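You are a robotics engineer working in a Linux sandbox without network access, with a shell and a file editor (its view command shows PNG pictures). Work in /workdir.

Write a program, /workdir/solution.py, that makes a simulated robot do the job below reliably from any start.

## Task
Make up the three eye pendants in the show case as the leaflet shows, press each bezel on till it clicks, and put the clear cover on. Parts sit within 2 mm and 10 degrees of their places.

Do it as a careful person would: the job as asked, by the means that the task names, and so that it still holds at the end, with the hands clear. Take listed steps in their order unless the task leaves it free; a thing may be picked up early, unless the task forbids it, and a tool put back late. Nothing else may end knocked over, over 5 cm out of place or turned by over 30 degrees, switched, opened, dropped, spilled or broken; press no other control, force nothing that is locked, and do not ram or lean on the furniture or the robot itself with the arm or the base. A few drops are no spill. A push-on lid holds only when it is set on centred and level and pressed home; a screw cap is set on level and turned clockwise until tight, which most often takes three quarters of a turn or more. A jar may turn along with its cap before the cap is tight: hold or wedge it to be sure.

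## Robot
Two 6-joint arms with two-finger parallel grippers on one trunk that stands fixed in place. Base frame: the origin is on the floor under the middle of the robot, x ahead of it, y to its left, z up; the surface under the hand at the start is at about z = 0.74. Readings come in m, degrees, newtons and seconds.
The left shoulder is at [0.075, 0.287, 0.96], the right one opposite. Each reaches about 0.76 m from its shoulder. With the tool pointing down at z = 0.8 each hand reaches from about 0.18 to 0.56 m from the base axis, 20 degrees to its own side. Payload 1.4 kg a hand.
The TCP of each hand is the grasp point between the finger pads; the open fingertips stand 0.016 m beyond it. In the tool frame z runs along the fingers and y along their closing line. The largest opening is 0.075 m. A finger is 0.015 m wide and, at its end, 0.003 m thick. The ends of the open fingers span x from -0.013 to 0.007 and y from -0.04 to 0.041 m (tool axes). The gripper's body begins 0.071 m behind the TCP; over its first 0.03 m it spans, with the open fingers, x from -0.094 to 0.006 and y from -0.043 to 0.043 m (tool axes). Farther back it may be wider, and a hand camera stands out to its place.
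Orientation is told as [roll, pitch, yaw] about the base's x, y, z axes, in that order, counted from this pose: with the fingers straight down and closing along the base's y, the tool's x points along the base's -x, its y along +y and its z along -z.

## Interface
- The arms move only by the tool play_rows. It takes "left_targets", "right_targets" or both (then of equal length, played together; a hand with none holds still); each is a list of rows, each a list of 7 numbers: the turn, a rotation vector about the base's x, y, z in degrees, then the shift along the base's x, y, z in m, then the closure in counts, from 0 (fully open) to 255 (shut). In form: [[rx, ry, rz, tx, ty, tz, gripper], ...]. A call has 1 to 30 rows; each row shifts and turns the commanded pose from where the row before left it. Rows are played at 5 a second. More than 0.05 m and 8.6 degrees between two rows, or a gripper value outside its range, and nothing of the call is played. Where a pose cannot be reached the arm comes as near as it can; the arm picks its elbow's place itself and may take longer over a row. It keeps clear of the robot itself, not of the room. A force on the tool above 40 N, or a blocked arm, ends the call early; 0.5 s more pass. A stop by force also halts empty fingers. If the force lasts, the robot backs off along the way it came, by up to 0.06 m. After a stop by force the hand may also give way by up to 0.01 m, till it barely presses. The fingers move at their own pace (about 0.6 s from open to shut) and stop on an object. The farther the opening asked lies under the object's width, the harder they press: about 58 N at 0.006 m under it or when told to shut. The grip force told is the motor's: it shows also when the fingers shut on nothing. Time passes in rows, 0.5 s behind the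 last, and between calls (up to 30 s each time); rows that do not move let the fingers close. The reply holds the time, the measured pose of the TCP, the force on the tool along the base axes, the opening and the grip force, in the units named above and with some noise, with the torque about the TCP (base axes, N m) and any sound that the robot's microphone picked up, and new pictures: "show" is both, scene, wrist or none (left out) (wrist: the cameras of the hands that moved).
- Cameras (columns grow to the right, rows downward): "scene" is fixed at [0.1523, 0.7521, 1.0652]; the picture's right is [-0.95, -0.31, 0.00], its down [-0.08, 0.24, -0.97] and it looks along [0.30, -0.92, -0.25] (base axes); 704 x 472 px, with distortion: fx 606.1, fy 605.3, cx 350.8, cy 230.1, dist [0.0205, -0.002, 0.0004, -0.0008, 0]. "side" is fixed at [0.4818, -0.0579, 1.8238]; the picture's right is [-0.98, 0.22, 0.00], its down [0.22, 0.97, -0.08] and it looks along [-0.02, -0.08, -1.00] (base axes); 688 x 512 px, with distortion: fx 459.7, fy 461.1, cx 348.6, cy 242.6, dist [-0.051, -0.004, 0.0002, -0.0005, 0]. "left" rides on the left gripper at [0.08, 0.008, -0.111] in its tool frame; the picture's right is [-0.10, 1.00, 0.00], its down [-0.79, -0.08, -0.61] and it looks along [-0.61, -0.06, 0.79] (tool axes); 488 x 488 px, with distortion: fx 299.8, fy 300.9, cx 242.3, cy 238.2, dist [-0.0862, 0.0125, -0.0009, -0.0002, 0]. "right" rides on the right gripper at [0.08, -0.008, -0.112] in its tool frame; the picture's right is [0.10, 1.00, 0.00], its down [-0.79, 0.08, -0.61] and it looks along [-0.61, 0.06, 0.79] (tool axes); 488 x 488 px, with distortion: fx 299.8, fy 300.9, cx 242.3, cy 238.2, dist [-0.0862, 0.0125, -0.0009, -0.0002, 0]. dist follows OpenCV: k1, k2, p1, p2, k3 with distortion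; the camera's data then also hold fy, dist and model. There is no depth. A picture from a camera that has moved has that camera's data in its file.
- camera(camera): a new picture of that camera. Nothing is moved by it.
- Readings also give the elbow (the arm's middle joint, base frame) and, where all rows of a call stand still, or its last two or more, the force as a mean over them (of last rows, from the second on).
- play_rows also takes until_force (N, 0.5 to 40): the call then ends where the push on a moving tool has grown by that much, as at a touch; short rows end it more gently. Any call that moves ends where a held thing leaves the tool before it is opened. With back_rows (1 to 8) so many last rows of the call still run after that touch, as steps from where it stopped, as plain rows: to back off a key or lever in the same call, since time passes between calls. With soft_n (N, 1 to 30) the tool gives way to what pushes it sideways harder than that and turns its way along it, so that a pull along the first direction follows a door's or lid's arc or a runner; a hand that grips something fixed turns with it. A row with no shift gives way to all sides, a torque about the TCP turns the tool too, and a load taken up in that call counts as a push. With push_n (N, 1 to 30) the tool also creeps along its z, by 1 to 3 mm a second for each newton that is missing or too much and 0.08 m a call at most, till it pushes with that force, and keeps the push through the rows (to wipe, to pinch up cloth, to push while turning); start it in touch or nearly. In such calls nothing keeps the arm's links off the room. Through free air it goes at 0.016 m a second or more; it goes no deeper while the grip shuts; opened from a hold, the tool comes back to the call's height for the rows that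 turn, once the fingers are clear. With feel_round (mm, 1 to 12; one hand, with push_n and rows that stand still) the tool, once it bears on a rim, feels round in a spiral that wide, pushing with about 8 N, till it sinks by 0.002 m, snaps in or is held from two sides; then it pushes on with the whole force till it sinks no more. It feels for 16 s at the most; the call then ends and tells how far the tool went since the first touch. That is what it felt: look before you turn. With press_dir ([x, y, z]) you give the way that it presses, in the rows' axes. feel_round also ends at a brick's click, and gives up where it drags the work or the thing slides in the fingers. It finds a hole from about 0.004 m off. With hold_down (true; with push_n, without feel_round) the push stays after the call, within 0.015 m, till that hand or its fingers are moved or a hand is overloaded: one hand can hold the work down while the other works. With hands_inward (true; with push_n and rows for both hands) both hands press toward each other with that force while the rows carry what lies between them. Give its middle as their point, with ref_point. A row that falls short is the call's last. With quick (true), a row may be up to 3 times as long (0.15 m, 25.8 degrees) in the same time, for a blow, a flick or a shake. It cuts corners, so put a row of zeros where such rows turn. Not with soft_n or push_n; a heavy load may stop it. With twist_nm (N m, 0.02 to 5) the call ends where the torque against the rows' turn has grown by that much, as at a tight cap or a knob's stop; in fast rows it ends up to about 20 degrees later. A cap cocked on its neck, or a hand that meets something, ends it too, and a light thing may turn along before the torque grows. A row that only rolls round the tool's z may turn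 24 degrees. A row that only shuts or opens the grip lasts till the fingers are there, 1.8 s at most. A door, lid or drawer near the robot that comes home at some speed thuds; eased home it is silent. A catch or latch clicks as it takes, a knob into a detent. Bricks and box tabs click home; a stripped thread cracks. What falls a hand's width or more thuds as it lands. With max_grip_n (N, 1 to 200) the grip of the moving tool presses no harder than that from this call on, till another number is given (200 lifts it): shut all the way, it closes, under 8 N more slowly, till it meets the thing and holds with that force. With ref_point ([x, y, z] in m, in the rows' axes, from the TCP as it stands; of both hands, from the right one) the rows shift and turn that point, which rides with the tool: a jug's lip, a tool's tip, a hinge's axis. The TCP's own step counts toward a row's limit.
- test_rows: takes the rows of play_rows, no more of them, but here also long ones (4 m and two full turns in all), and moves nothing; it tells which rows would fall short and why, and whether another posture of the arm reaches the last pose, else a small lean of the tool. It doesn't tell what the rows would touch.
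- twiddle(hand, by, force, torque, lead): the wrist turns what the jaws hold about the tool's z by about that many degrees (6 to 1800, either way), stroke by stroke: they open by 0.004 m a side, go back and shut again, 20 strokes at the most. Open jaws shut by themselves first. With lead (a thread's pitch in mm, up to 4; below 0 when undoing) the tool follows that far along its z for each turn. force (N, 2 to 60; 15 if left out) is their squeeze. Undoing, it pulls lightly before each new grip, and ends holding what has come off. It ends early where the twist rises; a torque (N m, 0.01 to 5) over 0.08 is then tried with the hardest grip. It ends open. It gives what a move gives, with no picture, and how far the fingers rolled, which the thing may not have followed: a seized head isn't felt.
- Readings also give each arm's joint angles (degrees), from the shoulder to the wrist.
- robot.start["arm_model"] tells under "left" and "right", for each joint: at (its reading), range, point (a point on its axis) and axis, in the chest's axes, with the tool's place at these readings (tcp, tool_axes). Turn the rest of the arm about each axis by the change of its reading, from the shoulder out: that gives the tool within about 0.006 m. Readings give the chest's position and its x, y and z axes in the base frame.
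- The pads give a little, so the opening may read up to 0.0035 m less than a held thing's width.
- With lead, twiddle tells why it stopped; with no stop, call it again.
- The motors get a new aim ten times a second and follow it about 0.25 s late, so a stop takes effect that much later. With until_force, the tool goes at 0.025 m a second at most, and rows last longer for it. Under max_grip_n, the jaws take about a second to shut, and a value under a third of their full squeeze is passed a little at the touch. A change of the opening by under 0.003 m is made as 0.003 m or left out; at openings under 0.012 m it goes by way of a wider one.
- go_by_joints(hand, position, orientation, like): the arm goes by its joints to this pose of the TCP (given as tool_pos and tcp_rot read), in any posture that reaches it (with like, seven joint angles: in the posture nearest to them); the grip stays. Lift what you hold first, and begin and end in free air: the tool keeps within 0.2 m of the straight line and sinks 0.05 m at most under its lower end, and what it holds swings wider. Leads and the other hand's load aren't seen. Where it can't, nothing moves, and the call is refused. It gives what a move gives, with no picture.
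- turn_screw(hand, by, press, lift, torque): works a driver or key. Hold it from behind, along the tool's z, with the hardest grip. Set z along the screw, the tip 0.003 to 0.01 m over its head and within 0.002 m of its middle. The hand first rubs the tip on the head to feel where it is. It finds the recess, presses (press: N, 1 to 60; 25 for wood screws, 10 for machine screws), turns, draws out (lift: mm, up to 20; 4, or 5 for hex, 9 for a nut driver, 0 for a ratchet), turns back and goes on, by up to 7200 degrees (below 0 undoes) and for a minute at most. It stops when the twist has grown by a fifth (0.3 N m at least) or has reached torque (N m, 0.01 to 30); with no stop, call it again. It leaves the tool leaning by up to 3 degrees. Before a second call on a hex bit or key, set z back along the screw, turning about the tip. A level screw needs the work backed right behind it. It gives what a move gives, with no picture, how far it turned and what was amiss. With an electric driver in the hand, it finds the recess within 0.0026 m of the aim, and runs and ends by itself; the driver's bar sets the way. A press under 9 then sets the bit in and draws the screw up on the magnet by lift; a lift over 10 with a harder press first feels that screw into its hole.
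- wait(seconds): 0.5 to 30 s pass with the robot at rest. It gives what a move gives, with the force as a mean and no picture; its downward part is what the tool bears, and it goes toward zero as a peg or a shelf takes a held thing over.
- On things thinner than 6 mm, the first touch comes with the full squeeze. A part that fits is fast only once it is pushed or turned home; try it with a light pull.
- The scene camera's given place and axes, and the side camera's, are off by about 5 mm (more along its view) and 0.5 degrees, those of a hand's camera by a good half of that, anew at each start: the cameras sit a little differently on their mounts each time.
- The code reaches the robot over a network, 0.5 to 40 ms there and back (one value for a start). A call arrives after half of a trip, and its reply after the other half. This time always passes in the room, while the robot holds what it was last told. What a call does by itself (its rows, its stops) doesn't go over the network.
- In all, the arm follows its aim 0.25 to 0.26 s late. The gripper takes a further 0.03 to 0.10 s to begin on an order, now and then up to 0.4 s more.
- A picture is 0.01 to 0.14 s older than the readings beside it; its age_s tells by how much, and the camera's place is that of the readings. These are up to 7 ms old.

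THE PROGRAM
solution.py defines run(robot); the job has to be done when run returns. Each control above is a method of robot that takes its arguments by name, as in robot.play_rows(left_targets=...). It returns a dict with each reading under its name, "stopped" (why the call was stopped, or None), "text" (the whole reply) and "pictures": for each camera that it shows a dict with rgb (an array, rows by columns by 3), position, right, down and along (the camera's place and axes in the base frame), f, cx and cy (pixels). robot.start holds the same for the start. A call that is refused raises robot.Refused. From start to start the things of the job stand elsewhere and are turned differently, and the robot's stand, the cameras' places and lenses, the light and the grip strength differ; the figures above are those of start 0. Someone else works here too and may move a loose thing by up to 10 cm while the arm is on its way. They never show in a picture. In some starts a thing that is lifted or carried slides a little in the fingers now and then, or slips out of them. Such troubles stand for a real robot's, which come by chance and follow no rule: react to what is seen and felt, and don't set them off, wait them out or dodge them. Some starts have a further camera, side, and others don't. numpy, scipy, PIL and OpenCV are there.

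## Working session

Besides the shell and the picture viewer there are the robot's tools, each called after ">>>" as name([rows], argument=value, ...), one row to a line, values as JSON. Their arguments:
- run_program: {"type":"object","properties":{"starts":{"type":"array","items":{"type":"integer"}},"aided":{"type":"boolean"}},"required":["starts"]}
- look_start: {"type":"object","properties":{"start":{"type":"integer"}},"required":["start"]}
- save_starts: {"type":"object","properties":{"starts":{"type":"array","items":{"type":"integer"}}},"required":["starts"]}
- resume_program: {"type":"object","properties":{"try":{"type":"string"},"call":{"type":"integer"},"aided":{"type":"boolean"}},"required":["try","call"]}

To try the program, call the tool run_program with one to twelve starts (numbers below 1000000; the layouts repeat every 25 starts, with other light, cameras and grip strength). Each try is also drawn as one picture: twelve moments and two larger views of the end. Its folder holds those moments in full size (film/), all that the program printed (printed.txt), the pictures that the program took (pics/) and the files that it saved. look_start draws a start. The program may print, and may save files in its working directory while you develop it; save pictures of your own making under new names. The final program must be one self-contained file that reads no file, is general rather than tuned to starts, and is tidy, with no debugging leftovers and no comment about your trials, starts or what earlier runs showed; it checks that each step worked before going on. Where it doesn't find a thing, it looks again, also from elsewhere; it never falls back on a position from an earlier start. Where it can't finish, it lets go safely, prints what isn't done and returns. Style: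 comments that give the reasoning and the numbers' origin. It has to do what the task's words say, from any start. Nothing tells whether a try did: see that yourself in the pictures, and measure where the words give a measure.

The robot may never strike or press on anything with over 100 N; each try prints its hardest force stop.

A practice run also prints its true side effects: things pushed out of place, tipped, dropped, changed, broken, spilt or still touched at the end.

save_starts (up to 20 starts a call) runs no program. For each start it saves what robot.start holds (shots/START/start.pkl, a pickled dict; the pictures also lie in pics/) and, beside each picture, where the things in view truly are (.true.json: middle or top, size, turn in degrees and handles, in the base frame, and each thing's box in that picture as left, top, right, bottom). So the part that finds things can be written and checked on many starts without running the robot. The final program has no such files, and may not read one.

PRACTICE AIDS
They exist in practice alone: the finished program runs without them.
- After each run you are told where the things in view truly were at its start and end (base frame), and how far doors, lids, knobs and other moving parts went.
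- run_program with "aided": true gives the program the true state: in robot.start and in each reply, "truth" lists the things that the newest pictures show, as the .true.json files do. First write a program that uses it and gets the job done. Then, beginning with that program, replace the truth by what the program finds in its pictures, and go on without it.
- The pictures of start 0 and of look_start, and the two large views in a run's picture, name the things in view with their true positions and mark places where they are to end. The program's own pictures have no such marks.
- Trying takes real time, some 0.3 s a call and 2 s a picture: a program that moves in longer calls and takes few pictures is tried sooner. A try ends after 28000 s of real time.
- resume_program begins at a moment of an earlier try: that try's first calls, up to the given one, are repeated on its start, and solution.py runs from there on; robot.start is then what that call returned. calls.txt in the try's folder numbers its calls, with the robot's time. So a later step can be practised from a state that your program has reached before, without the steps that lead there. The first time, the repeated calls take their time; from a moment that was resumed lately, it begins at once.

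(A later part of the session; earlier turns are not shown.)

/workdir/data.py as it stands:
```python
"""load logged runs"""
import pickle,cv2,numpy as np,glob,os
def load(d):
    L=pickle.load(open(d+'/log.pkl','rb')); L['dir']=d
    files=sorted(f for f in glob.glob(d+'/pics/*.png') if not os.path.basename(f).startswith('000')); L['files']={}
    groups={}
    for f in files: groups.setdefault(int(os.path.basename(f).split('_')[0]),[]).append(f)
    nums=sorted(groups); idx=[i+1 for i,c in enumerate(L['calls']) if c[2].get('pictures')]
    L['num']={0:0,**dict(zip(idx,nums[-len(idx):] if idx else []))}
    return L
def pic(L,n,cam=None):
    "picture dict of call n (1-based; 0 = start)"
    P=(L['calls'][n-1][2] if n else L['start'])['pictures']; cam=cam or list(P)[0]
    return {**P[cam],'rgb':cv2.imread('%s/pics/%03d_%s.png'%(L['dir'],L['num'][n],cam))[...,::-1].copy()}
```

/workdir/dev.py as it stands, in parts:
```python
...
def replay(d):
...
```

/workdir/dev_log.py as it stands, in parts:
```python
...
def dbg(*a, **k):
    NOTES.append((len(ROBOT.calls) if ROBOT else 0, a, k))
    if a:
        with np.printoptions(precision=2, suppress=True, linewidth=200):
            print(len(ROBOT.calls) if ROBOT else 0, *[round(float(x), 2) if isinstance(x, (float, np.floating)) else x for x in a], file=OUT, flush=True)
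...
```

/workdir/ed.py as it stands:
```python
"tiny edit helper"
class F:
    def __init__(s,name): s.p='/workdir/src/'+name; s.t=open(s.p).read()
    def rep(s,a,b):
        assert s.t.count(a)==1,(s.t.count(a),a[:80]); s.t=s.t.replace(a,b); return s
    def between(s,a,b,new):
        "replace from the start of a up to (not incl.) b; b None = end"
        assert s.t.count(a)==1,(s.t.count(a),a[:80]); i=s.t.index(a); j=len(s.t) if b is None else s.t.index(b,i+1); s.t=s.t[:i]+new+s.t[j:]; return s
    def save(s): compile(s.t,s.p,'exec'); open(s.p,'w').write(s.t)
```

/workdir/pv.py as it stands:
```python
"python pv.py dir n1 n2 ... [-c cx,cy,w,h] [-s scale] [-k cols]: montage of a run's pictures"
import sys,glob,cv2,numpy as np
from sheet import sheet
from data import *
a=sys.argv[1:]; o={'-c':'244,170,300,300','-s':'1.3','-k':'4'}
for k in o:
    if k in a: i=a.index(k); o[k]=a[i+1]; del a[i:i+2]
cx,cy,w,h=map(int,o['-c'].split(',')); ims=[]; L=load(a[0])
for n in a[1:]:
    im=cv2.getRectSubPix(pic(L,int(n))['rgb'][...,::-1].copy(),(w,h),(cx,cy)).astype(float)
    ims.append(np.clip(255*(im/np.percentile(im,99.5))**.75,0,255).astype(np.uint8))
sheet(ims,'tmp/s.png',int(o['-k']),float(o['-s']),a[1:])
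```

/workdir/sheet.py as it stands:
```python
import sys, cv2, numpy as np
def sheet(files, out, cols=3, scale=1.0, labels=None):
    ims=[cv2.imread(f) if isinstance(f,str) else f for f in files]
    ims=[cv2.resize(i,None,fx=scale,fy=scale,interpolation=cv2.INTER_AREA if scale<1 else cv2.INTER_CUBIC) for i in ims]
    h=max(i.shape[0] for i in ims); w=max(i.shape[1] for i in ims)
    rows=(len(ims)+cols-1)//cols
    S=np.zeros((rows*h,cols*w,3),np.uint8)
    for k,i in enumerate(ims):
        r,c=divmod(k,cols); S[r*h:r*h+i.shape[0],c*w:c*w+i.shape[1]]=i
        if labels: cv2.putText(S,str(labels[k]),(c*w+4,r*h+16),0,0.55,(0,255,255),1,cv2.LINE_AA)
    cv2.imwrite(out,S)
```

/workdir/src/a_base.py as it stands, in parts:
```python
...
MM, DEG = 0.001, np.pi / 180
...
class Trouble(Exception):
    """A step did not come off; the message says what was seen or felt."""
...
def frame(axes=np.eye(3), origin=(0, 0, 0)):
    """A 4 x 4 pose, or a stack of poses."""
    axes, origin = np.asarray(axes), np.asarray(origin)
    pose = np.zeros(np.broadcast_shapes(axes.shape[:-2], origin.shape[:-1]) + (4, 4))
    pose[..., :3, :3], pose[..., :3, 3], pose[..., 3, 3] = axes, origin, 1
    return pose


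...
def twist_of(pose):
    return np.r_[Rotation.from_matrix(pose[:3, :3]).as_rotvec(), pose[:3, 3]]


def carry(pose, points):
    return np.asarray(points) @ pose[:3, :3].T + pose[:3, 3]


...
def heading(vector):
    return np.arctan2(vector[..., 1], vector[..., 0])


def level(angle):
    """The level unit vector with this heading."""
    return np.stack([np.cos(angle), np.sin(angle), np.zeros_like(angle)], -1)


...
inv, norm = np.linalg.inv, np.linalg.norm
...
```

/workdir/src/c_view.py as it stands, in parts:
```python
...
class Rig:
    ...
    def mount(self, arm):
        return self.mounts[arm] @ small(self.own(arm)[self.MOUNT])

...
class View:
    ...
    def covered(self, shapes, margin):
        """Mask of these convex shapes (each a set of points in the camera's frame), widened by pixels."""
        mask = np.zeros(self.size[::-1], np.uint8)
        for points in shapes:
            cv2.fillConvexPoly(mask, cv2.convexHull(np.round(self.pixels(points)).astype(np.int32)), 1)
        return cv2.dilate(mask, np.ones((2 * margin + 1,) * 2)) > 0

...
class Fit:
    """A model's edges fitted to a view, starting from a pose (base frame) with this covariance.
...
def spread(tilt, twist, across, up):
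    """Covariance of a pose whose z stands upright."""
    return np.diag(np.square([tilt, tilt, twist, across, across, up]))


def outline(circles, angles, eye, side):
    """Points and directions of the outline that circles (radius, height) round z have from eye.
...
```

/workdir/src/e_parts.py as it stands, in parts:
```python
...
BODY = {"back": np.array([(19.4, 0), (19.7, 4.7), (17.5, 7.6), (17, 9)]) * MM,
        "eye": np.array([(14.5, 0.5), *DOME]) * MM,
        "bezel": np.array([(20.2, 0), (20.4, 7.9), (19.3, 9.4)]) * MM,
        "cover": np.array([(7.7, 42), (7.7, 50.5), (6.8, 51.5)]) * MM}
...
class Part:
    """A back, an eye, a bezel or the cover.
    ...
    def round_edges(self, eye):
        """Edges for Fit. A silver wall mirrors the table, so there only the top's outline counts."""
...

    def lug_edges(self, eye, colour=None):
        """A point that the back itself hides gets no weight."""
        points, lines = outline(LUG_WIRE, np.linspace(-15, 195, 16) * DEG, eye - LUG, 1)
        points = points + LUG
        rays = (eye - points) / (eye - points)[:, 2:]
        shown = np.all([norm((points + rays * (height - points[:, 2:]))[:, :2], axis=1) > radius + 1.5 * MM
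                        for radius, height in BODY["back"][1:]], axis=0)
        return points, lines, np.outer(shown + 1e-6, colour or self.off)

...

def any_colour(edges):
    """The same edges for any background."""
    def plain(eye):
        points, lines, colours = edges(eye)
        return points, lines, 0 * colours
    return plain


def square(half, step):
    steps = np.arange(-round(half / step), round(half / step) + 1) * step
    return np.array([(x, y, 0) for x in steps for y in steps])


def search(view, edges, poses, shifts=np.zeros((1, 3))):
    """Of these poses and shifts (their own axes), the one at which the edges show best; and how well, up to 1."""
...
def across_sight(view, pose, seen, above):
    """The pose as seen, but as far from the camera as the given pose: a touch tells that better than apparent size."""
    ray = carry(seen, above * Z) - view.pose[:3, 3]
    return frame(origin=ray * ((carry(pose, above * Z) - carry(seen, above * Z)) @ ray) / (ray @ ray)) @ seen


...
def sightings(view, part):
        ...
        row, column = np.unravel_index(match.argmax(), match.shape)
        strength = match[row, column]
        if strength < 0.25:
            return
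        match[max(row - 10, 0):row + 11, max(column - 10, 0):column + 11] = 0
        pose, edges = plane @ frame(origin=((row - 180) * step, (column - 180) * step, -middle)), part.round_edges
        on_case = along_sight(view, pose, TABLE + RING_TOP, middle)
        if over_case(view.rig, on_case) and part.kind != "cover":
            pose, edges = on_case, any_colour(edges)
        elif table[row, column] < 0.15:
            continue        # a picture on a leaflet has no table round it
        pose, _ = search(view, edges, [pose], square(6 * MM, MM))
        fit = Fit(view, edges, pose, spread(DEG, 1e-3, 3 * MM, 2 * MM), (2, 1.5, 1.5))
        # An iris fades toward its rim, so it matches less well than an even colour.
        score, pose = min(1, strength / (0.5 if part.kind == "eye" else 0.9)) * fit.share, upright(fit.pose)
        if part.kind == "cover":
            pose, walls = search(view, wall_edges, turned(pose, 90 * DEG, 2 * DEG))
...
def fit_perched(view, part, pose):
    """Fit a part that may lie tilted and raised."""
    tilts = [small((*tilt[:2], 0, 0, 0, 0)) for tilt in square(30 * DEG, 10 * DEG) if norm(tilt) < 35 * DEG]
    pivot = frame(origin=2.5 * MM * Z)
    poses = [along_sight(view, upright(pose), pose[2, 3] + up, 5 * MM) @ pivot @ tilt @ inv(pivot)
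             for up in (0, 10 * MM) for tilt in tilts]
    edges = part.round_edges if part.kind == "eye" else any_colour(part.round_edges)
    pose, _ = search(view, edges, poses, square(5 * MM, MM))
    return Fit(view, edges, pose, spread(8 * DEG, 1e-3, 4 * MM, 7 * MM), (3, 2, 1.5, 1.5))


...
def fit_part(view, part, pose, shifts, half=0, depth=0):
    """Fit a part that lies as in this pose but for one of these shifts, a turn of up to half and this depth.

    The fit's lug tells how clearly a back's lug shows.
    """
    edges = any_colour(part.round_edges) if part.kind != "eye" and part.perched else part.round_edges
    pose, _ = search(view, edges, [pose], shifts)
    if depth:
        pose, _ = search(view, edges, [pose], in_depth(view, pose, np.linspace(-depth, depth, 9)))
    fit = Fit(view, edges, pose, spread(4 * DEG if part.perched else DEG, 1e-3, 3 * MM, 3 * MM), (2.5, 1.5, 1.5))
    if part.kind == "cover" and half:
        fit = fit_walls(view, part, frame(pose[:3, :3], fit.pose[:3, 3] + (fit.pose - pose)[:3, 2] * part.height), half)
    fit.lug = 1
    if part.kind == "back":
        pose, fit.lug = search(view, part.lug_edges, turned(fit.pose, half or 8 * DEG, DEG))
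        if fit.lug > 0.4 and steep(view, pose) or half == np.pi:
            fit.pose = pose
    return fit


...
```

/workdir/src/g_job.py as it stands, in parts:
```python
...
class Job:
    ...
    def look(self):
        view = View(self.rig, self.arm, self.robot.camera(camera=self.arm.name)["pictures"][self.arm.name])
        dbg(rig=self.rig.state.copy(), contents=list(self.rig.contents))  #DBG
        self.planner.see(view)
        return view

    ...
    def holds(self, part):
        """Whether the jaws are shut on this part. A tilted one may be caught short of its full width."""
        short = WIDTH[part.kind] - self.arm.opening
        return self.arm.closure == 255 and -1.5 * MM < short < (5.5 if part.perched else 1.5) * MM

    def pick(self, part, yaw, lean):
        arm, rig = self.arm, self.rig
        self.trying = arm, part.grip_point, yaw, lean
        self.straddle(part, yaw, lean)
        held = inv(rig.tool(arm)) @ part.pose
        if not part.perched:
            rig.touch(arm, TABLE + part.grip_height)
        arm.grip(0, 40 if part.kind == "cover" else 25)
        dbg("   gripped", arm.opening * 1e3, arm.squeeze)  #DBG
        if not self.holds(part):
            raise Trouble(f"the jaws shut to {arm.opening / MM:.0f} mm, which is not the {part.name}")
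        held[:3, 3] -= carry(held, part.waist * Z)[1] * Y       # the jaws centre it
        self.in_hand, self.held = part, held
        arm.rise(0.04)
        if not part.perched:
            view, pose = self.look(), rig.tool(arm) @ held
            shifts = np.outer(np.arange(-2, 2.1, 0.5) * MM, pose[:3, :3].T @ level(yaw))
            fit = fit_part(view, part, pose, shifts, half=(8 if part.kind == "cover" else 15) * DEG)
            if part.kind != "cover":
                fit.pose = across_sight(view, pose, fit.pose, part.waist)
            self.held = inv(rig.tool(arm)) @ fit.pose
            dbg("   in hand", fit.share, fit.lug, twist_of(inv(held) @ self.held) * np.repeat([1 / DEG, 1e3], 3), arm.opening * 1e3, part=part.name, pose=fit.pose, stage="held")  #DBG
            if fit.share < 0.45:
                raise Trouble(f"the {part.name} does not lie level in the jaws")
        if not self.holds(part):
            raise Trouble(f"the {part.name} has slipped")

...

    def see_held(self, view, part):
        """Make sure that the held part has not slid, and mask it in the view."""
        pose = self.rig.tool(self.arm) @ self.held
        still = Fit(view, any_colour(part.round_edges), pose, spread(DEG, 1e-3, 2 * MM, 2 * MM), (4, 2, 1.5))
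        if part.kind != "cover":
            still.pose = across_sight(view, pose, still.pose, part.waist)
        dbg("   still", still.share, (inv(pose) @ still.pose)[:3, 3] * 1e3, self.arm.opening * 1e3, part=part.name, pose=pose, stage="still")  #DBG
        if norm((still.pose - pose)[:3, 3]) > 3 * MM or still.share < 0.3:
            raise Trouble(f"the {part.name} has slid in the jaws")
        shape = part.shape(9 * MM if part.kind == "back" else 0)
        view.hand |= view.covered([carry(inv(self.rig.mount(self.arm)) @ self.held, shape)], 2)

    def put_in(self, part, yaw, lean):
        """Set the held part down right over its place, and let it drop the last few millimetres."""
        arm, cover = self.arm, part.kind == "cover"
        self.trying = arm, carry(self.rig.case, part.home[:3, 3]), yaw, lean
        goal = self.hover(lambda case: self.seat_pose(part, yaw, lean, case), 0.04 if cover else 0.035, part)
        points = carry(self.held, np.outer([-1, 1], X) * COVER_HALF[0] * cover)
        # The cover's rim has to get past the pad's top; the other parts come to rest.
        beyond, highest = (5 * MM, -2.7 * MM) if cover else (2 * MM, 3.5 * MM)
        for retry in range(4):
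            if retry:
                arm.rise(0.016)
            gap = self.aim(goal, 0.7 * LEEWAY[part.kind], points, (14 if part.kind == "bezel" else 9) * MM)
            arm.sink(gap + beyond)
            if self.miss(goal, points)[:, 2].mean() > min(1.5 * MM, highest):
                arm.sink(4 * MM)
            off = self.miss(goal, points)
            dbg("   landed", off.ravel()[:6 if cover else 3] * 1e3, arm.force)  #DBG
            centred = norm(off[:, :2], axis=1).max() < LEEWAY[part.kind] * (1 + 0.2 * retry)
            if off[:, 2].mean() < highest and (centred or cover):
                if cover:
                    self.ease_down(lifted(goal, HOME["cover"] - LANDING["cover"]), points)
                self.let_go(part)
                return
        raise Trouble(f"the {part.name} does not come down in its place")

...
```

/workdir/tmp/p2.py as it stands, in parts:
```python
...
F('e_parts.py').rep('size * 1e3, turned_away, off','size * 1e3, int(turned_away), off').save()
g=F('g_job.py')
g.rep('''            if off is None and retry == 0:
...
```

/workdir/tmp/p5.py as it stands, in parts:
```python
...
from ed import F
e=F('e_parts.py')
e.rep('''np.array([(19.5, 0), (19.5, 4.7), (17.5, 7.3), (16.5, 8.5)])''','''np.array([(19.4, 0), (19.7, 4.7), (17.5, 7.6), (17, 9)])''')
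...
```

View /workdir/tmp/s.png

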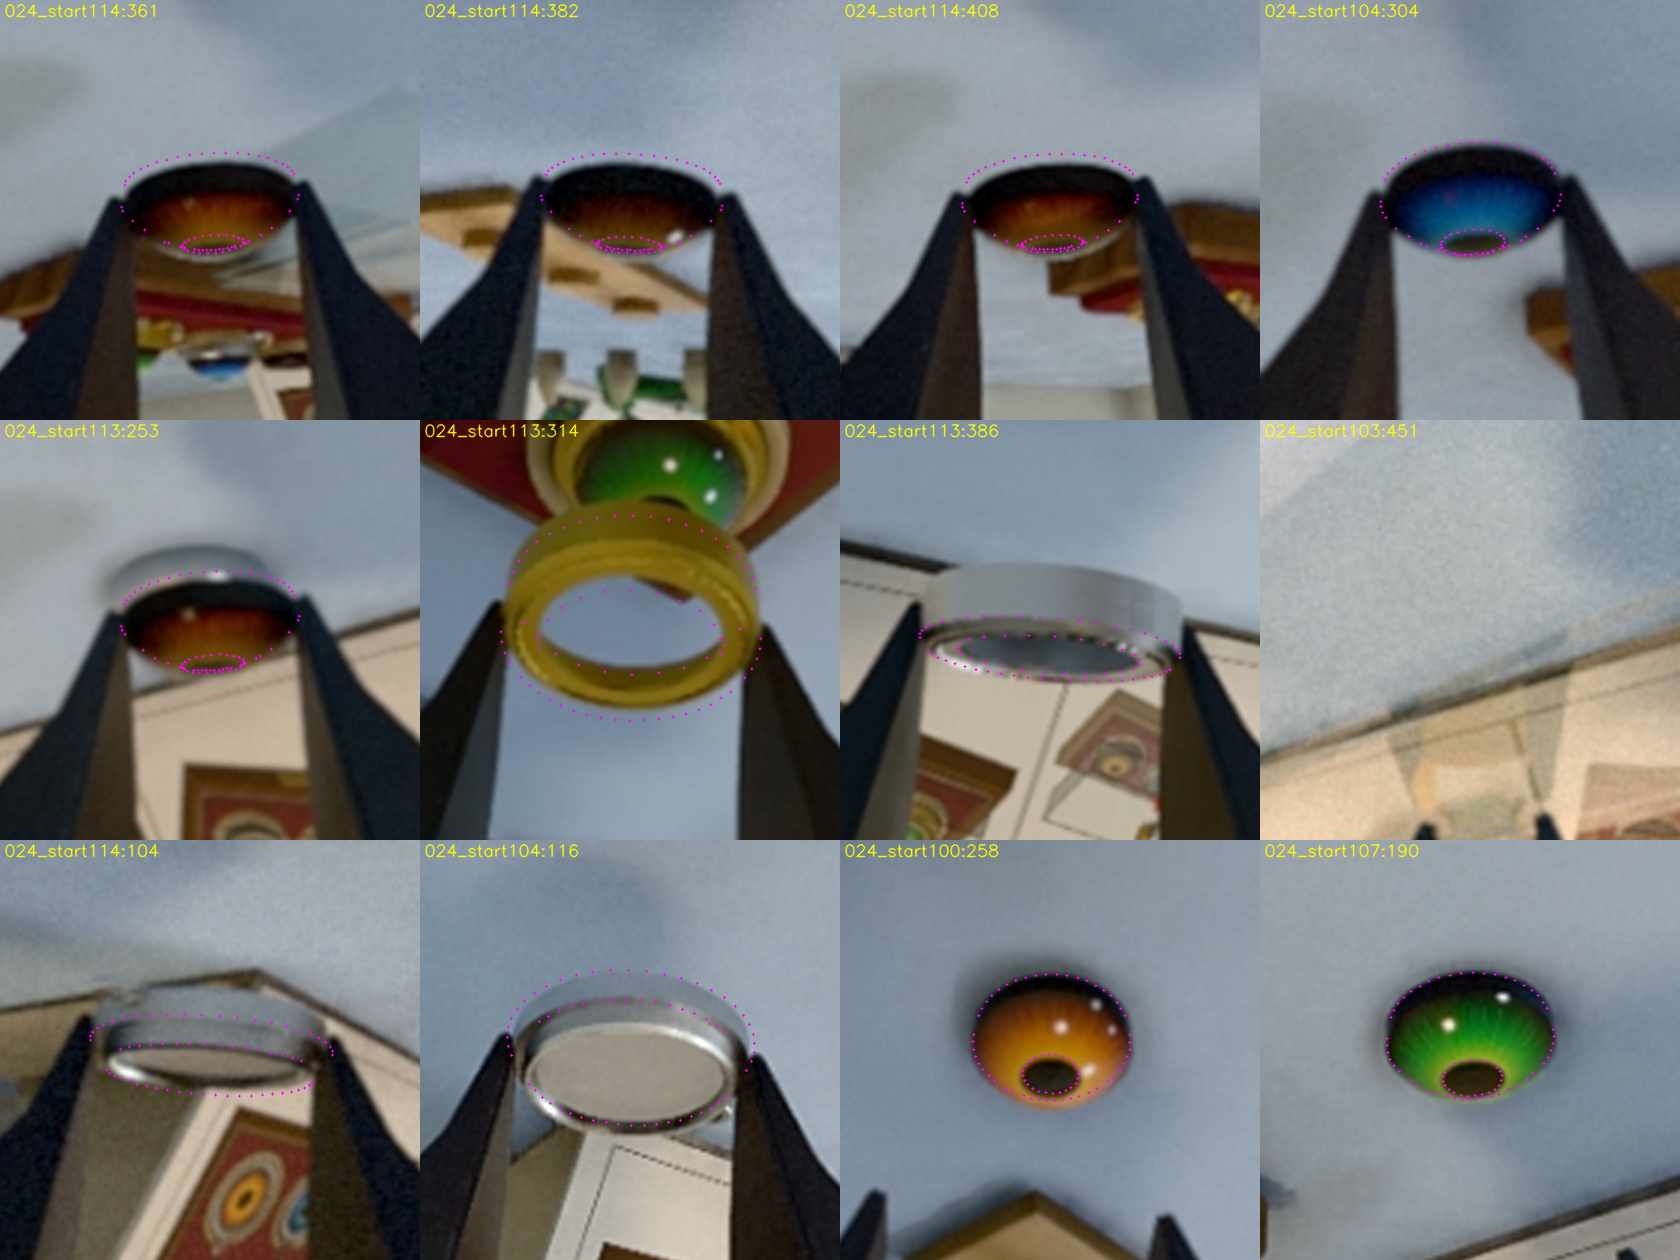

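```bash
cd /workdir && awk '$1>=296 && $1<=316' runs/024_start113/out.txt | cut -c1-150; echo; awk '$1>=392 && $1<=432' runs/024_start100/out.txt | grep -v "aim\|case" | cut -c1-190; echo; awk '$1>=100 && $1<=122' runs/024_start103/out.txt | grep -v "aim\|case" | cut -c1-190; python - <<'E'
from data import *
for d,ns in(('runs/024_start100',range(411,416)),('runs/024_start103',range(118,123))):
    L=load(d)
    for n in ns:
        c=L['calls'][n-1]; k=[x for x in c[1] if 'targets' in x]
        if k: a=k[0].split('_')[0]; print(n,len(c[1][k[0]]),c[1][k[0]][0][-1],c[2][a+'_gripper_width'],c[2][a+'_grasp_force'],c[2][a+'_tool_pos'],c[2]['stopped'],c[2].get('heard'))
E
```

```text
296    case 0.91 221 surprise 0.94 [-0.16  0.   -0.04 -0.03 -0.68 -1.08]
298    case 0.95 215 surprise 0.84 [-0.23 -0.05  0.07  0.64  0.3  -0.28]
298    top 1.0 0.99
298    top 1.0 0.99
298    off 1.94 0 [ 0.44 -0.49  1.28] [ 0.5  -1.14  1.06 -0.29] [ 0.06 -0.5   0.47  0.15]
298   check orange eye 0.97 [ 0.44 -0.49  0.  ]
298 fit_in gold bezel
302    examine gold bezel 0.76 1 [ 459.86 -254.37  737.94] -0.0
302    plan 1.17 pick 0.45
302   move gold bezel right 10.0 20.0 30.0 None 
305    track 0.92 1 [ 2.11 -0.03  1.16]
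306     aim 0 [-0.25  0.85] 13.4 first
309    track 0.96 1 [-0.24 -0.17 -0.42]
309    straddle [2.37 0.08 0.23] 1.15 -0.18 [-1.7 -0.8  4.1]
310    gripped 39.3 26.0
312    in hand 0.82 1 [-0.21 -0.03  0.   -0.21  0.16  0.  ] 39.3
314    still 0.82 [-3.03 -0.86  0.  ] 39.3
314 TROUBLE the gold bezel has slid in the jaws

392    rests [ 0.93 -0.19  0.09] [-2.9 -0.2  2.9] right 20.0 25.0
398    press 19 [-4.5 -1.5 23.2]
400 fit_in cover
404    examine cover 0.75 1 [587.54 213.3  739.45] -74.64
404    plan 5.82 pick 1.45
404   move cover left 340.0 35.0 330.0 None 
407    track 1.0 1 [ 3.47  0.61 -0.23]
412    track 1.0 1 [-0.29 -0.47 -0.28]
412    straddle [3.12 0.14 0.36] 0.78 33.71 [-1.   0.   3.7]
413    gripped 15.3 36.5
414 TROUBLE the left arm was stopped: stopped in row 5 (left hand): the held thing left the tool; the commanded pose is now the measured one
417 fit_in cover
420    examine cover 0.8 1 [586.91 215.1  739.68] -72.84
420    plan 10.18 staged 8.18 pick 1.42 later 5.92
420   move cover left 20.0 20.0 0.0 [ 0.45 -0.    0.74] 
423    track 1.0 1 [ 2.68  3.7  -0.92]
428    track 1.0 1 [-0.22 -0.34 -0.15]
428    straddle [ 1.72 -1.35  0.41] 1.87 34.49 [-0.5 -1.1  0.9]
429    gripped 15.3 37.8
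430 TROUBLE the left arm was stopped: stopped in row 5 (left hand): the held thing left the tool; the commanded pose is now the measured one

100    drag 3 1.42
101    drag 4 1.67
108    lug 0.97 0.97
108    lug 0.86 0.86
108    off 0.26 0 [ 0.09 -0.09  0.23] [ 0.2  -0.23  0.22 -0.02] [ 0.44 -0.57  0.64  0.33]
108   check gold back 0.14 [ 0.09 -0.09  0.  ]
108 fit_in silver back
112    examine silver back 0.96 0.76 [ 647.92 -287.61  740.9 ] -100.0
112    plan 2.94 pick 1.41
112   move silver back right 10.0 35.0 20.0 None 
115    track 0.94 0.44 [-0.01 -1.86 -0.68]
119    track 0.77 0.0 [-0.54  0.01 -0.71]
119    straddle [-3.25  1.88 -0.75] -1.87 -2.36 [-0.8  0.5  2.9]
120    gripped 37.4 21.8
121 TROUBLE the right arm was stopped: stopped in row 5 (right hand): the held thing left the tool; the commanded pose is now the measured one
411 4 114.0 0.0407 0.5 [0.5754, 0.2114, 0.7866] None None
413 1 255.0 0.0153 36.5 [0.5758, 0.2113, 0.7866] None None
414 5 255.0 0.0 14.4 [0.5711, 0.2118, 0.8191] stopped in row 5 (left hand): the held thing left the tool; the commanded pose is now the measured one None
415 4 255.0 0.0 14.8 [0.5667, 0.2109, 0.8166] None None
118 4 75.0 0.0522 0.1 [0.6359, -0.2913, 0.7529] None None
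120 1 255.0 0.0374 21.8 [0.6361, -0.2927, 0.753] None None
121 5 255.0 0.0096 0.0 [0.6346, -0.2926, 0.7923] stopped in row 5 (right hand): the held thing left the tool; the commanded pose is now the measured one None
122 4 255.0 0.0 39.6 [0.6332, -0.2914, 0.7919] None None
```

```bash
cd /workdir && python pv.py runs/024_start113 309 312 314 -c 244,200,200,200 -s 2.5 -k 3; python - <<'E'
from data import *
L=load('runs/024_start113')
for n in(309,312,314):
    print(n,[(t['centre'],t['tilt']) for t in L['calls'][n-1][2]['truth'] if t['name']=='snap bezel' and (n==314 or abs(t['centre'][1]+.254)<.02)], L['calls'][n-2][2]['right_tool_pos'])
E
for d in runs/024_* runs/023_*; do grep " still" $d/out.txt | sed -E 's/[][]/ /g' | awk -v d=${d:9} '{s=sqrt($4*$4+$5*$5+$6*$6); if (s>1.3) printf "%s:%s sh%s %.1f; ", d,$1,$3,s}'; done
```

```text
309 [([0.448, -0.251, 0.745], 0)] [0.448, -0.2528, 0.7538]
312 [([0.449, -0.251, 0.786], 0)] [0.4495, -0.2523, 0.7954]
314 [([0.527, -0.045, 0.809], 1), ([0.69, -0.028, 0.745], 0), ([0.383, -0.157, 0.745], 0)] [0.5287, -0.0464, 0.8224]
start100:115 sh1.0 1.7; start103:139 sh0.68 2.8; start103:473 sh1.0 1.4; start104:160 sh0.94 2.0; start105:160 sh0.85 1.5; start106:97 sh0.92 1.5; start106:178 sh0.73 1.8; start107:450 sh0.63 1.8; start113:314 sh0.82 3.1; start113:495 sh1.0 1.5; start114:224 sh0.86 2.7; start14:353 sh0.97 1.7; start16:155 sh0.74 2.3; 
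```

View /workdir/tmp/s.png

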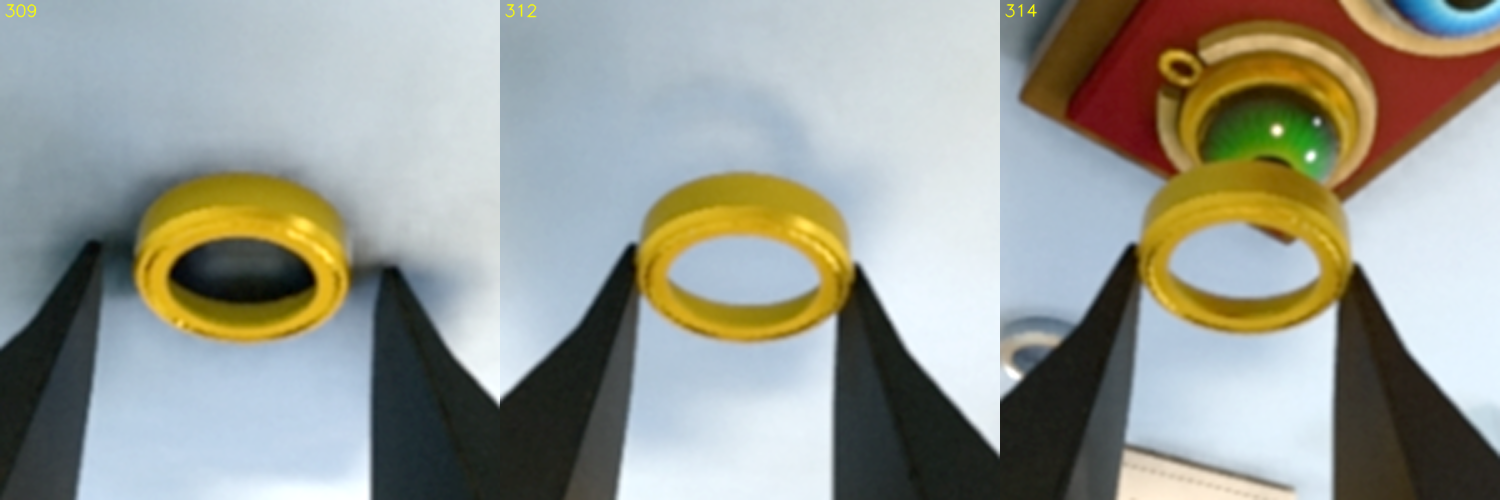

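```bash
cd /workdir && show(){ awk -v a=$2 -v b=$3 '$1>=a && $1<=b' runs/024_start$1/out.txt | grep -v "   case\|   top\|plan" | sed -E 's/ +/ /g' | cut -c1-130; echo; }; show 101 505 549; show 103 316 348; show 111 345 384
```

```text
506 aim 0 [0.46 0.85] 15.1 first
507 rests [ 0.93 0.17 -1.12] [-4.6 -1.7 1.4] right 20.0 25.0
512 press 16 [-2.4 -1.7 19.6]
514 fit_in cover
518 examine cover 0.77 1 [640.73 376. 739.3 ] -20.03
518 move cover left 20.0 30.0 310.0 None 
521 track 1.0 1 [-0.3 0.98 -0.25]
522 aim 0 [-0.69 -0.94] 16.05 first
525 track 1.0 1 [-0.44 -0.41 -0.07]
525 straddle [ 1.56 -0.67 0.48] 1.3 34.27 [-2.4 0.5 1.1]
526 gripped 15.2 33.5
528 in hand 0.76 1 [ 0.62 -0.59 0.02 1.04 1.01 0.39] 15.2
530 still 0.97 [ 0.02 -0.35 0.1 ] 15.2
531 aim 0 [-1.41 0.69 0.14 0.75] 2.53 first
532 aim 1 [-0.04 -1.04 0.49 -1.03] 5.76 all
534 landed [ 1.99 -0.98 0.96 2.79 -0.95 1.54] [-1.4 0.5 1.3]
536 aim 0 [-1.12 0.51 -1.09 0.51] 4.93 first
537 aim 1 [-0.63 0.02 -1.07 0. ] 5.37 wrist
539 landed [ 0.43 -0.6 0.92 0.25 -0.6 1.46] [-0.3 -0.1 1.2]
541 aim 0 [-1.03 -0.49 -0.98 -0.49] 9.94 first
542 aim 1 [0.08 0.34 0.73 0.36] 9.85 wrist
544 landed [ 0.92 -0.51 1.72 1.39 -0.49 1.2 ] [-3.4 1.9 -0.5]
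546 aim 0 [-0.12 1.24 0.68 1.27] 5.9 first
547 aim 1 [ 0.44 -0.35 0.81 -0.34] 10.75 wrist
549 landed [ 2.36 -1.77 0.02 2.56 -1.76 0.68] [0.5 0.2 3.6]
549 TROUBLE the cover does not come down in its place

319 examine silver bezel 0.65 1 [ 574.16 -210.08 736.94] -0.0
319 move silver bezel right 10.0 35.0 30.0 None 
322 track 0.99 1 [ 0.27 -1.82 2.54]
323 aim 0 [-2.03 0.68] 12.14 first
324 aim 1 [ 0.22 -0.66] 13.48 wrist
327 track 0.69 1 [-2.45 -0.4 0.13]
327 straddle [ 3.02 -0.39 -0.14] -0.34 -0.73 [-2. -0.1 2.9]
328 gripped 39.6 25.6
330 in hand 0.72 1 [-0.18 -0.8 0. -3.3 -0.61 -0.01] 39.2
332 still 0.52 [ 0.42 0.51 -0. ] 39.2
333 aim 0 [ 2.12 -0.1 2.12 -0.1 ] 14.47 first
334 aim 1 [ 0.03 -0.19 0.03 -0.19] 13.69 wrist
336 landed [3.63 2.28 7.83] [ 0.4 -0.4 2.3]
338 aim 0 [ 0.41 -0.05 0.41 -0.05] 11.65 first
340 landed [1.98 1.69 5.32] [-3.8 -2.5 0.7]
342 aim 0 [-0.18 -0.02 -0.18 -0.02] 16.0 first
344 landed [2.06 1.18 4.82] [-3.2 -1.8 1.5]
346 aim 0 [ 0.21 -0.01 0.21 -0.01] 15.31 first
348 landed [2.02 0.73 3.8 ] [-2.7 -1.1 2.2]
348 TROUBLE the silver bezel does not come down in its place

347 track 0.68 1 [-6.1 2.53 0.99]
347 straddle [ 8.47 -1.29 -0.06] -0.08 -0.1 [ 0.4 0. -0.1]
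349 aim 0 [-1.92 0.82] 8.79 first
350 aim 1 [ 0.06 -1.2 ] 12.33 wrist
353 track 0.71 1 [-5.34 2.36 0.1 ]
353 straddle [ 6.08 -1.6 -0.37] -0.52 -0.46 [-1.3 0.3 1.9]
355 aim 0 [ 0.75 -1.03] 12.97 first
359 track 0.72 1 [-0.66 0.32 0.38]
359 straddle [ 2.08 -0.99 -0.3 ] -0.42 -0.13 [ 1. -0.3 2.5]
360 gripped 28.7 20.8
362 in hand 0.46 1 [-0.24 -0.49 0. 0.86 -0.36 -0.02] 28.7
364 still 0.39 [-0.37 0.23 0.01] 28.7
365 aim 0 [-0.13 0.56 -0.13 0.56] 8.12 first
367 landed [ 2.16 -2.41 2.11] [-0.9 0.5 1.9]
369 aim 0 [-0.62 0.58 -0.62 0.58] 6.68 first
370 aim 1 [-0.21 0.03 -0.21 0.03] 7.46 wrist
372 landed [ 1.94 -2.75 2.09] [-0.2 0.8 2.4]
374 aim 0 [ 0.23 -0.06 0.23 -0.06] 7.33 first
376 landed [ 3.5 -3.62 2.03] [-0.8 0.5 2.6]
378 aim 0 [-1.08 0.39 -1.08 0.39] 5.6 first
379 aim 1 [ 0.4 -0.88 0.4 -0.88] 7.63 wrist
380 aim 2 [ 0.46 -1.08 0.46 -1.08] 7.81 wrist
381 aim 3 [ 0.43 -0.83 0.43 -0.83] 7.53 wrist
382 aim 4 [-0.07 0.15 -0.07 0.15] 6.31 wrist
384 landed [ 2.41 -2.39 2.1 ] [0. 1.4 2.9]
384 TROUBLE the blue eye does not come down in its place
```

```bash
cd /workdir && python - <<'E'
from ed import F
f=F('g_job.py')
f.between("    def see_held(self, view, part):","    def put_in(",'''    def see_held(self, view, part):
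        """Allow for a held part that has slid a little, and mask it in the view."""
        tool, edges = self.rig.tool(self.arm), any_colour(part.round_edges)
        pose = tool @ self.held
        # One picture cannot tell a slide straight down from one along the fingers; half way suits both.
        slid, _ = search(view, edges, [pose], np.outer(np.arange(0, 8.1, 0.5) * MM, (tool[:3, 2] - Z) / 2 @ pose[:3, :3]))
        fit = Fit(view, edges, slid, spread(DEG, 1e-3, 2 * MM, 2 * MM), (3, 2, 1.5))
        slide, beside = norm((slid - pose)[:3, 3]), norm((across_sight(view, slid, fit.pose, part.waist) - slid)[:3, 3])
        dbg("   still", fit.share, slide * 1e3, beside * 1e3, self.arm.opening * 1e3, part=part.name, pose=slid, stage="still")  #DBG
        if slide > 6 * MM or beside > 2.5 * MM or fit.share < 0.25:
            raise Trouble(f"the {part.name} has slid in the jaws")
        if slide > 1.7 * MM:
            self.held = inv(tool) @ slid
        shape = part.shape(9 * MM if part.kind == "back" else 0)
        view.hand |= view.covered([carry(inv(self.rig.mount(self.arm)) @ self.held, shape)], 2)

''')
f.save()
E
cat > t60.py <<'E'
"slide estimates in the hover pictures, starting from the truth-free logged pose refitted in the in-hand picture"
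from t45 import *
import collections, dev
G=collections.defaultdict(list)
for h in H:
    c,k=h['part'].split(); p=Part(k,c); v=h['view']; v.image=np.float32(v.image)
    pose=v.pose@inv(h['cam'])@frame(origin=h['true']); tool=v.pose@h['tool']; edges=any_colour(p.round_edges)
    slid,_=search(v,edges,[pose],np.outer(np.arange(-3,8.1,.5)*MM,(tool[:3,2]-Z)/2@pose[:3,:3]))
    fit=Fit(v,edges,slid,spread(DEG,1e-3,2*MM,2*MM),(3,2,1.5))
    G[h['part'] if k!='eye' else 'eye'].append([(pose-slid)[2,3]*1e3,norm((across_sight(v,slid,fit.pose,p.waist)-slid)[:3,3])*1e3,fit.share])
for k,a in sorted(G.items()): a=np.array(a); print(k,len(a),'slide',np.percentile(a[:,0],[0,10,50,90,100]),'beside',np.percentile(a[:,1],[50,100]),'share',np.percentile(a[:,2],[0,10,50]))
E
python t60.py; python t55.py
```

```text
black back 15 slide [-1.43 -0.94 -0.48  0.29  0.91] beside [0.43 1.3 ] share [0.85 0.88 0.95]
black bezel 13 slide [-1.46 -1.26 -0.44  0.37  0.48] beside [0.53 1.1 ] share [0.79 0.85 0.89]
eye 43 slide [-2.13 -1.47 -0.5   0.    1.  ] beside [0.45 1.24] share [0.68 0.8  0.93]
gold back 16 slide [-1.48 -1.16 -0.71  0.49  1.  ] beside [0.55 1.12] share [0.79 0.82 0.92]
gold bezel 15 slide [-0.97 -0.48  0.    0.49  0.99] beside [0.57 1.53] share [0.81 0.84 0.9 ]
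silver back 18 slide [-0.5  -0.48  1.46  4.28  4.78] beside [0.39 0.99] share [0.62 0.65 0.75]
silver bezel 15 slide [-1.48 -1.25 -0.47  0.48  1.  ] beside [0.42 0.9 ] share [0.62 0.7  0.88]
per trust 0/mix/1: straddle, free, zfix, iso
('back', False) 17 share min 0.92 
  mean [-0.8 -0.9 -0.9 -0.8 -0.3 -0.8 -0.4 -0.4 -0.2 -0.8 -0.3 -0.2] 
  sd   [1.  0.8 0.9 0.9 1.1 0.8 0.7 0.8 1.1 0.8 0.7 0.8]
('back', True) 14 share min 0.93 
  mean [-0.9 -1.9 -1.3 -1.  -0.3 -1.9 -0.6 -0.3  0.2 -1.7 -0.1  0.2] 
  sd   [1.9 0.5 1.4 1.8 1.2 0.5 0.8 1.2 1.  0.5 0.8 1. ]
('bezel', False) 17 share min 0.86 
  mean [0.4 0.6 0.5 0.5 0.3 0.6 0.3 0.3 0.2 0.6 0.3 0.2] 
  sd   [0.7 0.6 0.6 0.6 0.8 0.6 0.7 0.7 0.9 0.6 0.7 0.8]
('bezel', True) 11 share min 0.62 
  mean [-0.1  0.  -0.2 -0.   0.1  0.  -0.   0.1  0.2  0.1  0.1  0.3] 
  sd   [1.4 1.4 1.6 1.4 1.3 1.3 1.4 1.3 1.2 1.3 1.3 1.2]
('eye', False) 26 share min 0.78 
  mean [ 2.3  2.8  2.1  2.2  0.5  2.5  0.3  0.4  0.1  2.4 -0.1  0. ] 
  sd   [0.8 0.8 0.7 0.7 0.8 0.8 0.7 0.7 0.8 0.7 0.7 0.8]
('eye', True) 17 share min 0.77 
  mean [ 2.3  2.5  1.9  2.2  1.   2.2  0.5  0.9  0.1  1.9 -0.4 -0. ] 
  sd   [0.8 1.4 0.9 0.8 0.9 1.3 0.8 0.9 0.9 1.2 0.7 0.9]
('sil back', False) 10 share min 0.52 
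  mean [ 0.6  0.   0.3  0.5  0.2 -0.5 -0.2  0.1  0.1 -0.5 -0.3 -0.1] 
  sd   [0.9 1.5 0.8 0.9 0.6 1.3 0.3 0.4 0.5 1.2 0.3 0.4]
('sil back', True) 8 share min 0.53 
  mean [ 0.6 -0.6 -0.5  0.4  0.1 -0.8 -1.  -0.  -0.1 -0.9 -1.2 -0.3] 
  sd   [0.8 1.7 1.3 0.8 0.6 2.  1.4 0.7 0.7 2.1 1.5 0.8]
('sil bezel', False) 9 share min 0.53 
  mean [-1.3 -0.5 -0.9 -1.1 -0.7 -0.2 -0.3 -0.5 -0.5 -0.1 -0.1 -0.3] 
  sd   [1.5 1.3 1.5 1.5 1.1 1.1 1.  1.  1.  1.1 0.9 0.9]
('sil bezel', True) 6 share min 0.66 
  mean [-2.4 -1.6 -2.  -2.3 -0.6 -0.6 -0.3 -0.5  0.9  0.3  1.3  1. ] 
  sd   [1.6 2.2 2.6 1.7 1.1 1.8 2.  1.2 0.5 1.4 1.4 0.5]
```

```bash
cd /workdir && grep -n "any_colour" src/*.py | cut -c1-150 && python - <<'E'
from ed import F
f=F('e_parts.py')
f.between("def any_colour(edges):","def square(","")
f.rep('''    def lug_edges(self, eye, colour=None):''','''    def plain_edges(self, eye):
        """Edges for any background. Against the case a silver wall's foot shows, too."""
        points, lines, _ = self.round_edges(eye)
        if self.colour == "silver":
            foot = outline(BODY[self.kind], heading(eye) + np.linspace(-70, 70, 20) * DEG, eye, 1)
            points, lines = np.vstack([points, foot[0]]), np.vstack([lines, foot[1]])
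        return points, lines, 0 * points

    def lug_edges(self, eye, colour=None):''')
f.rep("pose, edges = on_case, any_colour(edges)","pose, edges = on_case, part.plain_edges")
f.rep('edges = part.round_edges if part.kind == "eye" else any_colour(part.round_edges)','edges = part.round_edges if part.kind == "eye" else part.plain_edges')
f.rep('edges = any_colour(part.round_edges) if part.kind != "eye"','edges = part.plain_edges if part.kind != "eye"')
f.save()
f=F('g_job.py')
f.rep("tool, edges = self.rig.tool(self.arm), any_colour(part.round_edges)","tool, edges = self.rig.tool(self.arm), part.plain_edges")
f.between("        if not part.perched:\n            view, pose = self.look(), rig.tool(arm) @ held","        if not self.holds(part):\n            raise Trouble(f\"the {part.name} has slipped\")\n\n    def holding",'''        if not part.perched:
            view, pose = self.look(), rig.tool(arm) @ held
            shifts = np.outer(np.arange(-2, 2.1, 0.5) * MM, pose[:3, :3].T @ level(yaw))
            fit = fit_part(view, part, pose, shifts, half=(8 if part.kind == "cover" else 15) * DEG)
            if part.kind != "cover":
                fit.pose = across_sight(view, pose, fit.pose, part.waist)
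            dbg("   in hand", fit.share, fit.lug, twist_of(inv(pose) @ fit.pose) * np.repeat([1 / DEG, 1e3], 3), arm.opening * 1e3, part=part.name, pose=fit.pose, stage="held")  #DBG
            if fit.share < 0.3:
                raise Trouble(f"the {part.name} does not lie level in the jaws")
            if fit.share > 0.5:
                self.held = inv(rig.tool(arm)) @ fit.pose
''')
f.save()
E
sed -i 's/edges=any_colour(p.round_edges)/edges=p.plain_edges/' t60.py; python t60.py | grep silver
```

```text
src/e_parts.py:102:def any_colour(edges):
src/e_parts.py:220:            pose, edges = on_case, any_colour(edges)
src/e_parts.py:239:    edges = part.round_edges if part.kind == "eye" else any_colour(part.round_edges)
src/e_parts.py:268:    edges = any_colour(part.round_edges) if part.kind != "eye" and part.perched else part.round_edges
src/g_job.py:343:        tool, edges = self.rig.tool(self.arm), any_colour(part.round_edges)
silver back 18 slide [-0.97 -0.62 -0.46  1.13  1.5 ] beside [0.45 1.01] share [0.68 0.69 0.85]
silver bezel 15 slide [-1.43 -0.98  0.    0.8   1.36] beside [0.48 0.91] share [0.75 0.8  0.85]
```

```bash
cd /workdir && awk '$1>=56 && $1<=345' runs/024_start111/out.txt | grep -E "blue|stretch|hooked|perch|straddle|track|gripped|TROUBLE" | awk '$1<=125 || $1>=255' | sed -E 's/ +/ /g' | cut -c1-120; python - <<'E'
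from data import *
L=load('runs/024_start111'); last=None
for n,c in enumerate(L['calls'],1):
    for t in c[2].get('truth',[]):
        if t['name']=='locket eye' and t['centre'][0]>.55 and t['centre'][2]<.77 and n<345:
            s=(t['centre'],t['tilt'])
            if s!=last and t['centre'][1]>.1: print(n,s); last=s
print([(t['name'],t['centre'],t.get('tilt'),t.get('yaw')) for t in L['start']['truth'] if 'eye' in t['name'] or 'board' in t['name']])
E
```

```text
80 found blue eye 0.75 [646.42 47.66 739.87]
84 perch 19.72 -0.87 0.89 0.47 0.45
84 move green eye left 300.0 20.0 340.0 [0.41 0.16 0.74] perched
87 track 0.71 1 [-2.23 -3.92 -1.84]
91 track 0.67 1 [ 0.42 -5.48 -1.4 ]
91 straddle [-4.06 3.69 2.58] 2.58 -1.53 [-2.3 1.4 2. ]
95 track 0.69 1 [0.09 1.72 1.12]
95 straddle [ 2.21 -0.44 1.78] 1.78 -1.21 [-0.6 0.1 2.1]
96 gripped 27.5 24.1
106 perch 3.13 -0.57 0.97 0.88 0.97
106 lay_flat blue eye
109 perch 11.77 14.77 0.74 0.31 1.0
109 examine blue eye 0.74 1 [689.49 27.65 754.77] 0.03
109 stretch 20.0 50.0 -45.0 25.26 [-25.85 72.92 49.61 5.46 -16.53 -60.63]
112 track 0.24 1 [11.88 21.05 -0.59]
112 TROUBLE the blue eye is not where it was
114 lay_flat blue eye
117 perch 4.28 -3.04 0.9 0.78 1.0
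117 examine blue eye 0.78 1 [651.45 47.5 740.26] 0.0
120 perch 16.57 9.7 0.96 0.46 0.58
120 move orange eye left 300.0 5.0 10.0 [0.45 0.36 0.74] perched
123 track 0.96 1 [-1.76 -3.33 2.06]
257 track 0.71 1 [-0.31 -2.2 -2.53]
257 straddle [0.36 2.46 0.16] 1.3 -0.97 [-0.9 0.3 3. ]
258 gripped 29.1 22.2
272 fit_in blue eye
275 perch 4.77 -2.34 0.89 0.75 1.0
275 examine blue eye 0.75 1 [651.29 45.71 740.75] 0.0
275 move blue eye left 340.0 40.0 310.0 None 
278 track 0.5 1 [-3.18 1.41 -1.96]
282 track 0.65 1 [-7.54 2.59 1.51]
282 straddle [10.86 -0.58 0.47] 0.91 1.21 [-3.4 1.7 0.5]
288 track 0.68 1 [ 0.13 -0.47 -0.01]
288 straddle [ 3.08 -0.04 0.85] 1.6 2.33 [-1.9 0.3 0.2]
293 track 0.71 1 [ 0.12 -0.35 -0.4 ]
293 straddle [-0.93 -0.07 -0.21] -0.38 0.7 [ 0.9 -0.8 0.4]
294 gripped 0.0 0.2
294 TROUBLE the jaws shut to 0 mm, which is not the blue eye
296 fit_in blue eye
299 perch 4.79 -3.69 0.86 0.75 1.0
299 examine blue eye 0.75 1 [665.85 38.6 739.55] 0.0
299 move blue eye left 350.0 45.0 310.0 None 
302 track 0.69 1 [-6.94 1.34 1.2 ]
307 track 0.65 1 [-6.49 1.9 -0.52]
307 straddle [ 4.69 0.36 -0.83] -1.16 -0.93 [-2.6 2.2 2.2]
312 track 0.78 1 [ 0.85 -0.64 0.43]
315 track 0.71 1 [-0.17 0.33 0.18]
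315 straddle [1.22 0.65 5.38] 5.38 5.9 [-2.4 1.6 1. ]
315 TROUBLE a finger has landed on something beside the blue eye
317 fit_in blue eye
320 perch 4.55 -1.52 0.81 0.67 1.0
320 examine blue eye 0.67 1 [667.33 40.22 740.76] 0.0
320 move blue eye left 340.0 45.0 310.0 None 
323 track 0.61 1 [-5.94 3.17 0.37]
328 track 0.62 1 [-8.09 1.94 -0.69]
328 straddle [ 6.26 -0.11 -0.98] -1.37 -0.94 [-0.2 0.4 1.4]
334 track 0.71 1 [-0.67 -0.69 -0.13]
334 straddle [-0.89 0.34 -0.62] -0.85 -0.94 [-3.7 1.8 1.3]
335 gripped 0.0 0.2
335 TROUBLE the jaws shut to 0 mm, which is not the blue eye
337 fit_in blue eye
340 perch 4.78 -4.29 0.81 0.62 1.0
340 examine blue eye 0.62 1 [679.31 33.26 740.18] 0.0
340 move blue eye left 340.0 45.0 310.0 None 
343 track 0.58 1 [ 3.48 0.51 -1.19]
[('locket eye', [0.519, 0.145, 0.751], 23, -127.0), ('locket eye', [0.653, 0.038, 0.746], 0, 91.0), ('locket eye', [0.455, 0.304, 0.757], 20, -54.0), ('drying board', [0.471, 0.226, 0.747], 0, -70.0)]
```

```bash
cd /workdir && awk '$1>=548' runs/024_start114/out.txt | head -14 | cut -c1-140; python pv.py runs/024_start114 560 -c 244,244,488,488 -s 1.5 -k 1
```

```text
548     aim 0 [-0.37 -0.64 -0.37 -0.64] 7.82 first
550    landed [ 0.78 -0.19  0.67] [-4.2 -1.6  0.6]
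555    case 0.95 85 surprise 1.0 [ 0.09 -0.01  0.08 -1.04  1.3   0.36]
557    case 0.87 103 surprise 0.54 [-0.18  0.09  0.06 -0.47  0.5  -0.24]
557    top 0.47 0.68
557    top 0.44 0.71
557    off 0.43 0 [ 0.34  0.27 -1.54] [-1.21  0.23 -0.91 -1.46] [1.18 0.15 0.64 1.  ]
557   check black bezel 0.07 [ 0.34  0.27 -0.  ]
560 TROUBLE the case is not where it was
560 CRASH Traceback (most recent call last):
  File "solution.py", line 1985, in run
    try: _run(ROBOT)
         ~~~~^^^^^^^
  File "solution.py", line 1951, in run
```

View /workdir/tmp/s.png

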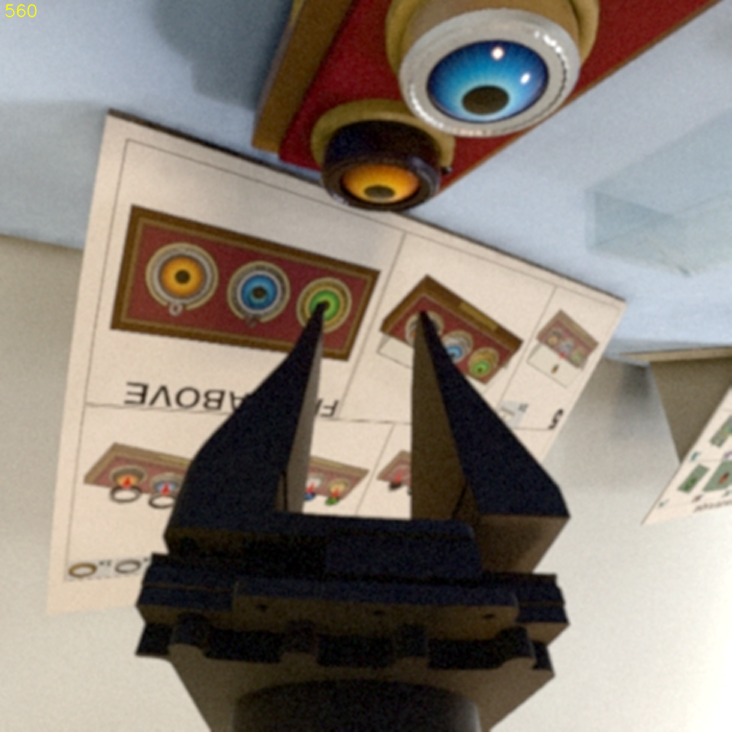

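```bash
cd /workdir && cat > t61.py <<'E'
"rectified leaflets from hand pictures"
from dev import *
ims=[];lab=[]
for d in sys.argv[1:]:
    L,rig,views=replay(d)
    for r in [L['start']]+[c[2] for c in L['calls']]:
        ts=[t for t in r.get('truth',[]) if 'leaf' in t['name'] or 'sheet' in t['name'] or 'card' in t['name']]
        if ts: print(d,ts); break
    else: print(d,{t['name'] for c in L['calls'] for t in c[2].get('truth',[])})
E
python t61.py runs/024_start114 | cut -c1-600; python pv.py runs/024_start114 560 -c 190,190,300,160 -s 4.5 -k 1; python -c "
import cv2; i=cv2.imread('tmp/s.png'); cv2.imwrite('tmp/s.png',i[::-1,::-1])"
```

```text
runs/024_start114 [{'name': 'leaflet', 'centre': [0.803, 0.102, 0.873], 'size': [0.42, 0.193, 0.265], 'yaw': -92.0, 'tilt': 0, 'foot_top_z': [0.74, 1.005]}]
```

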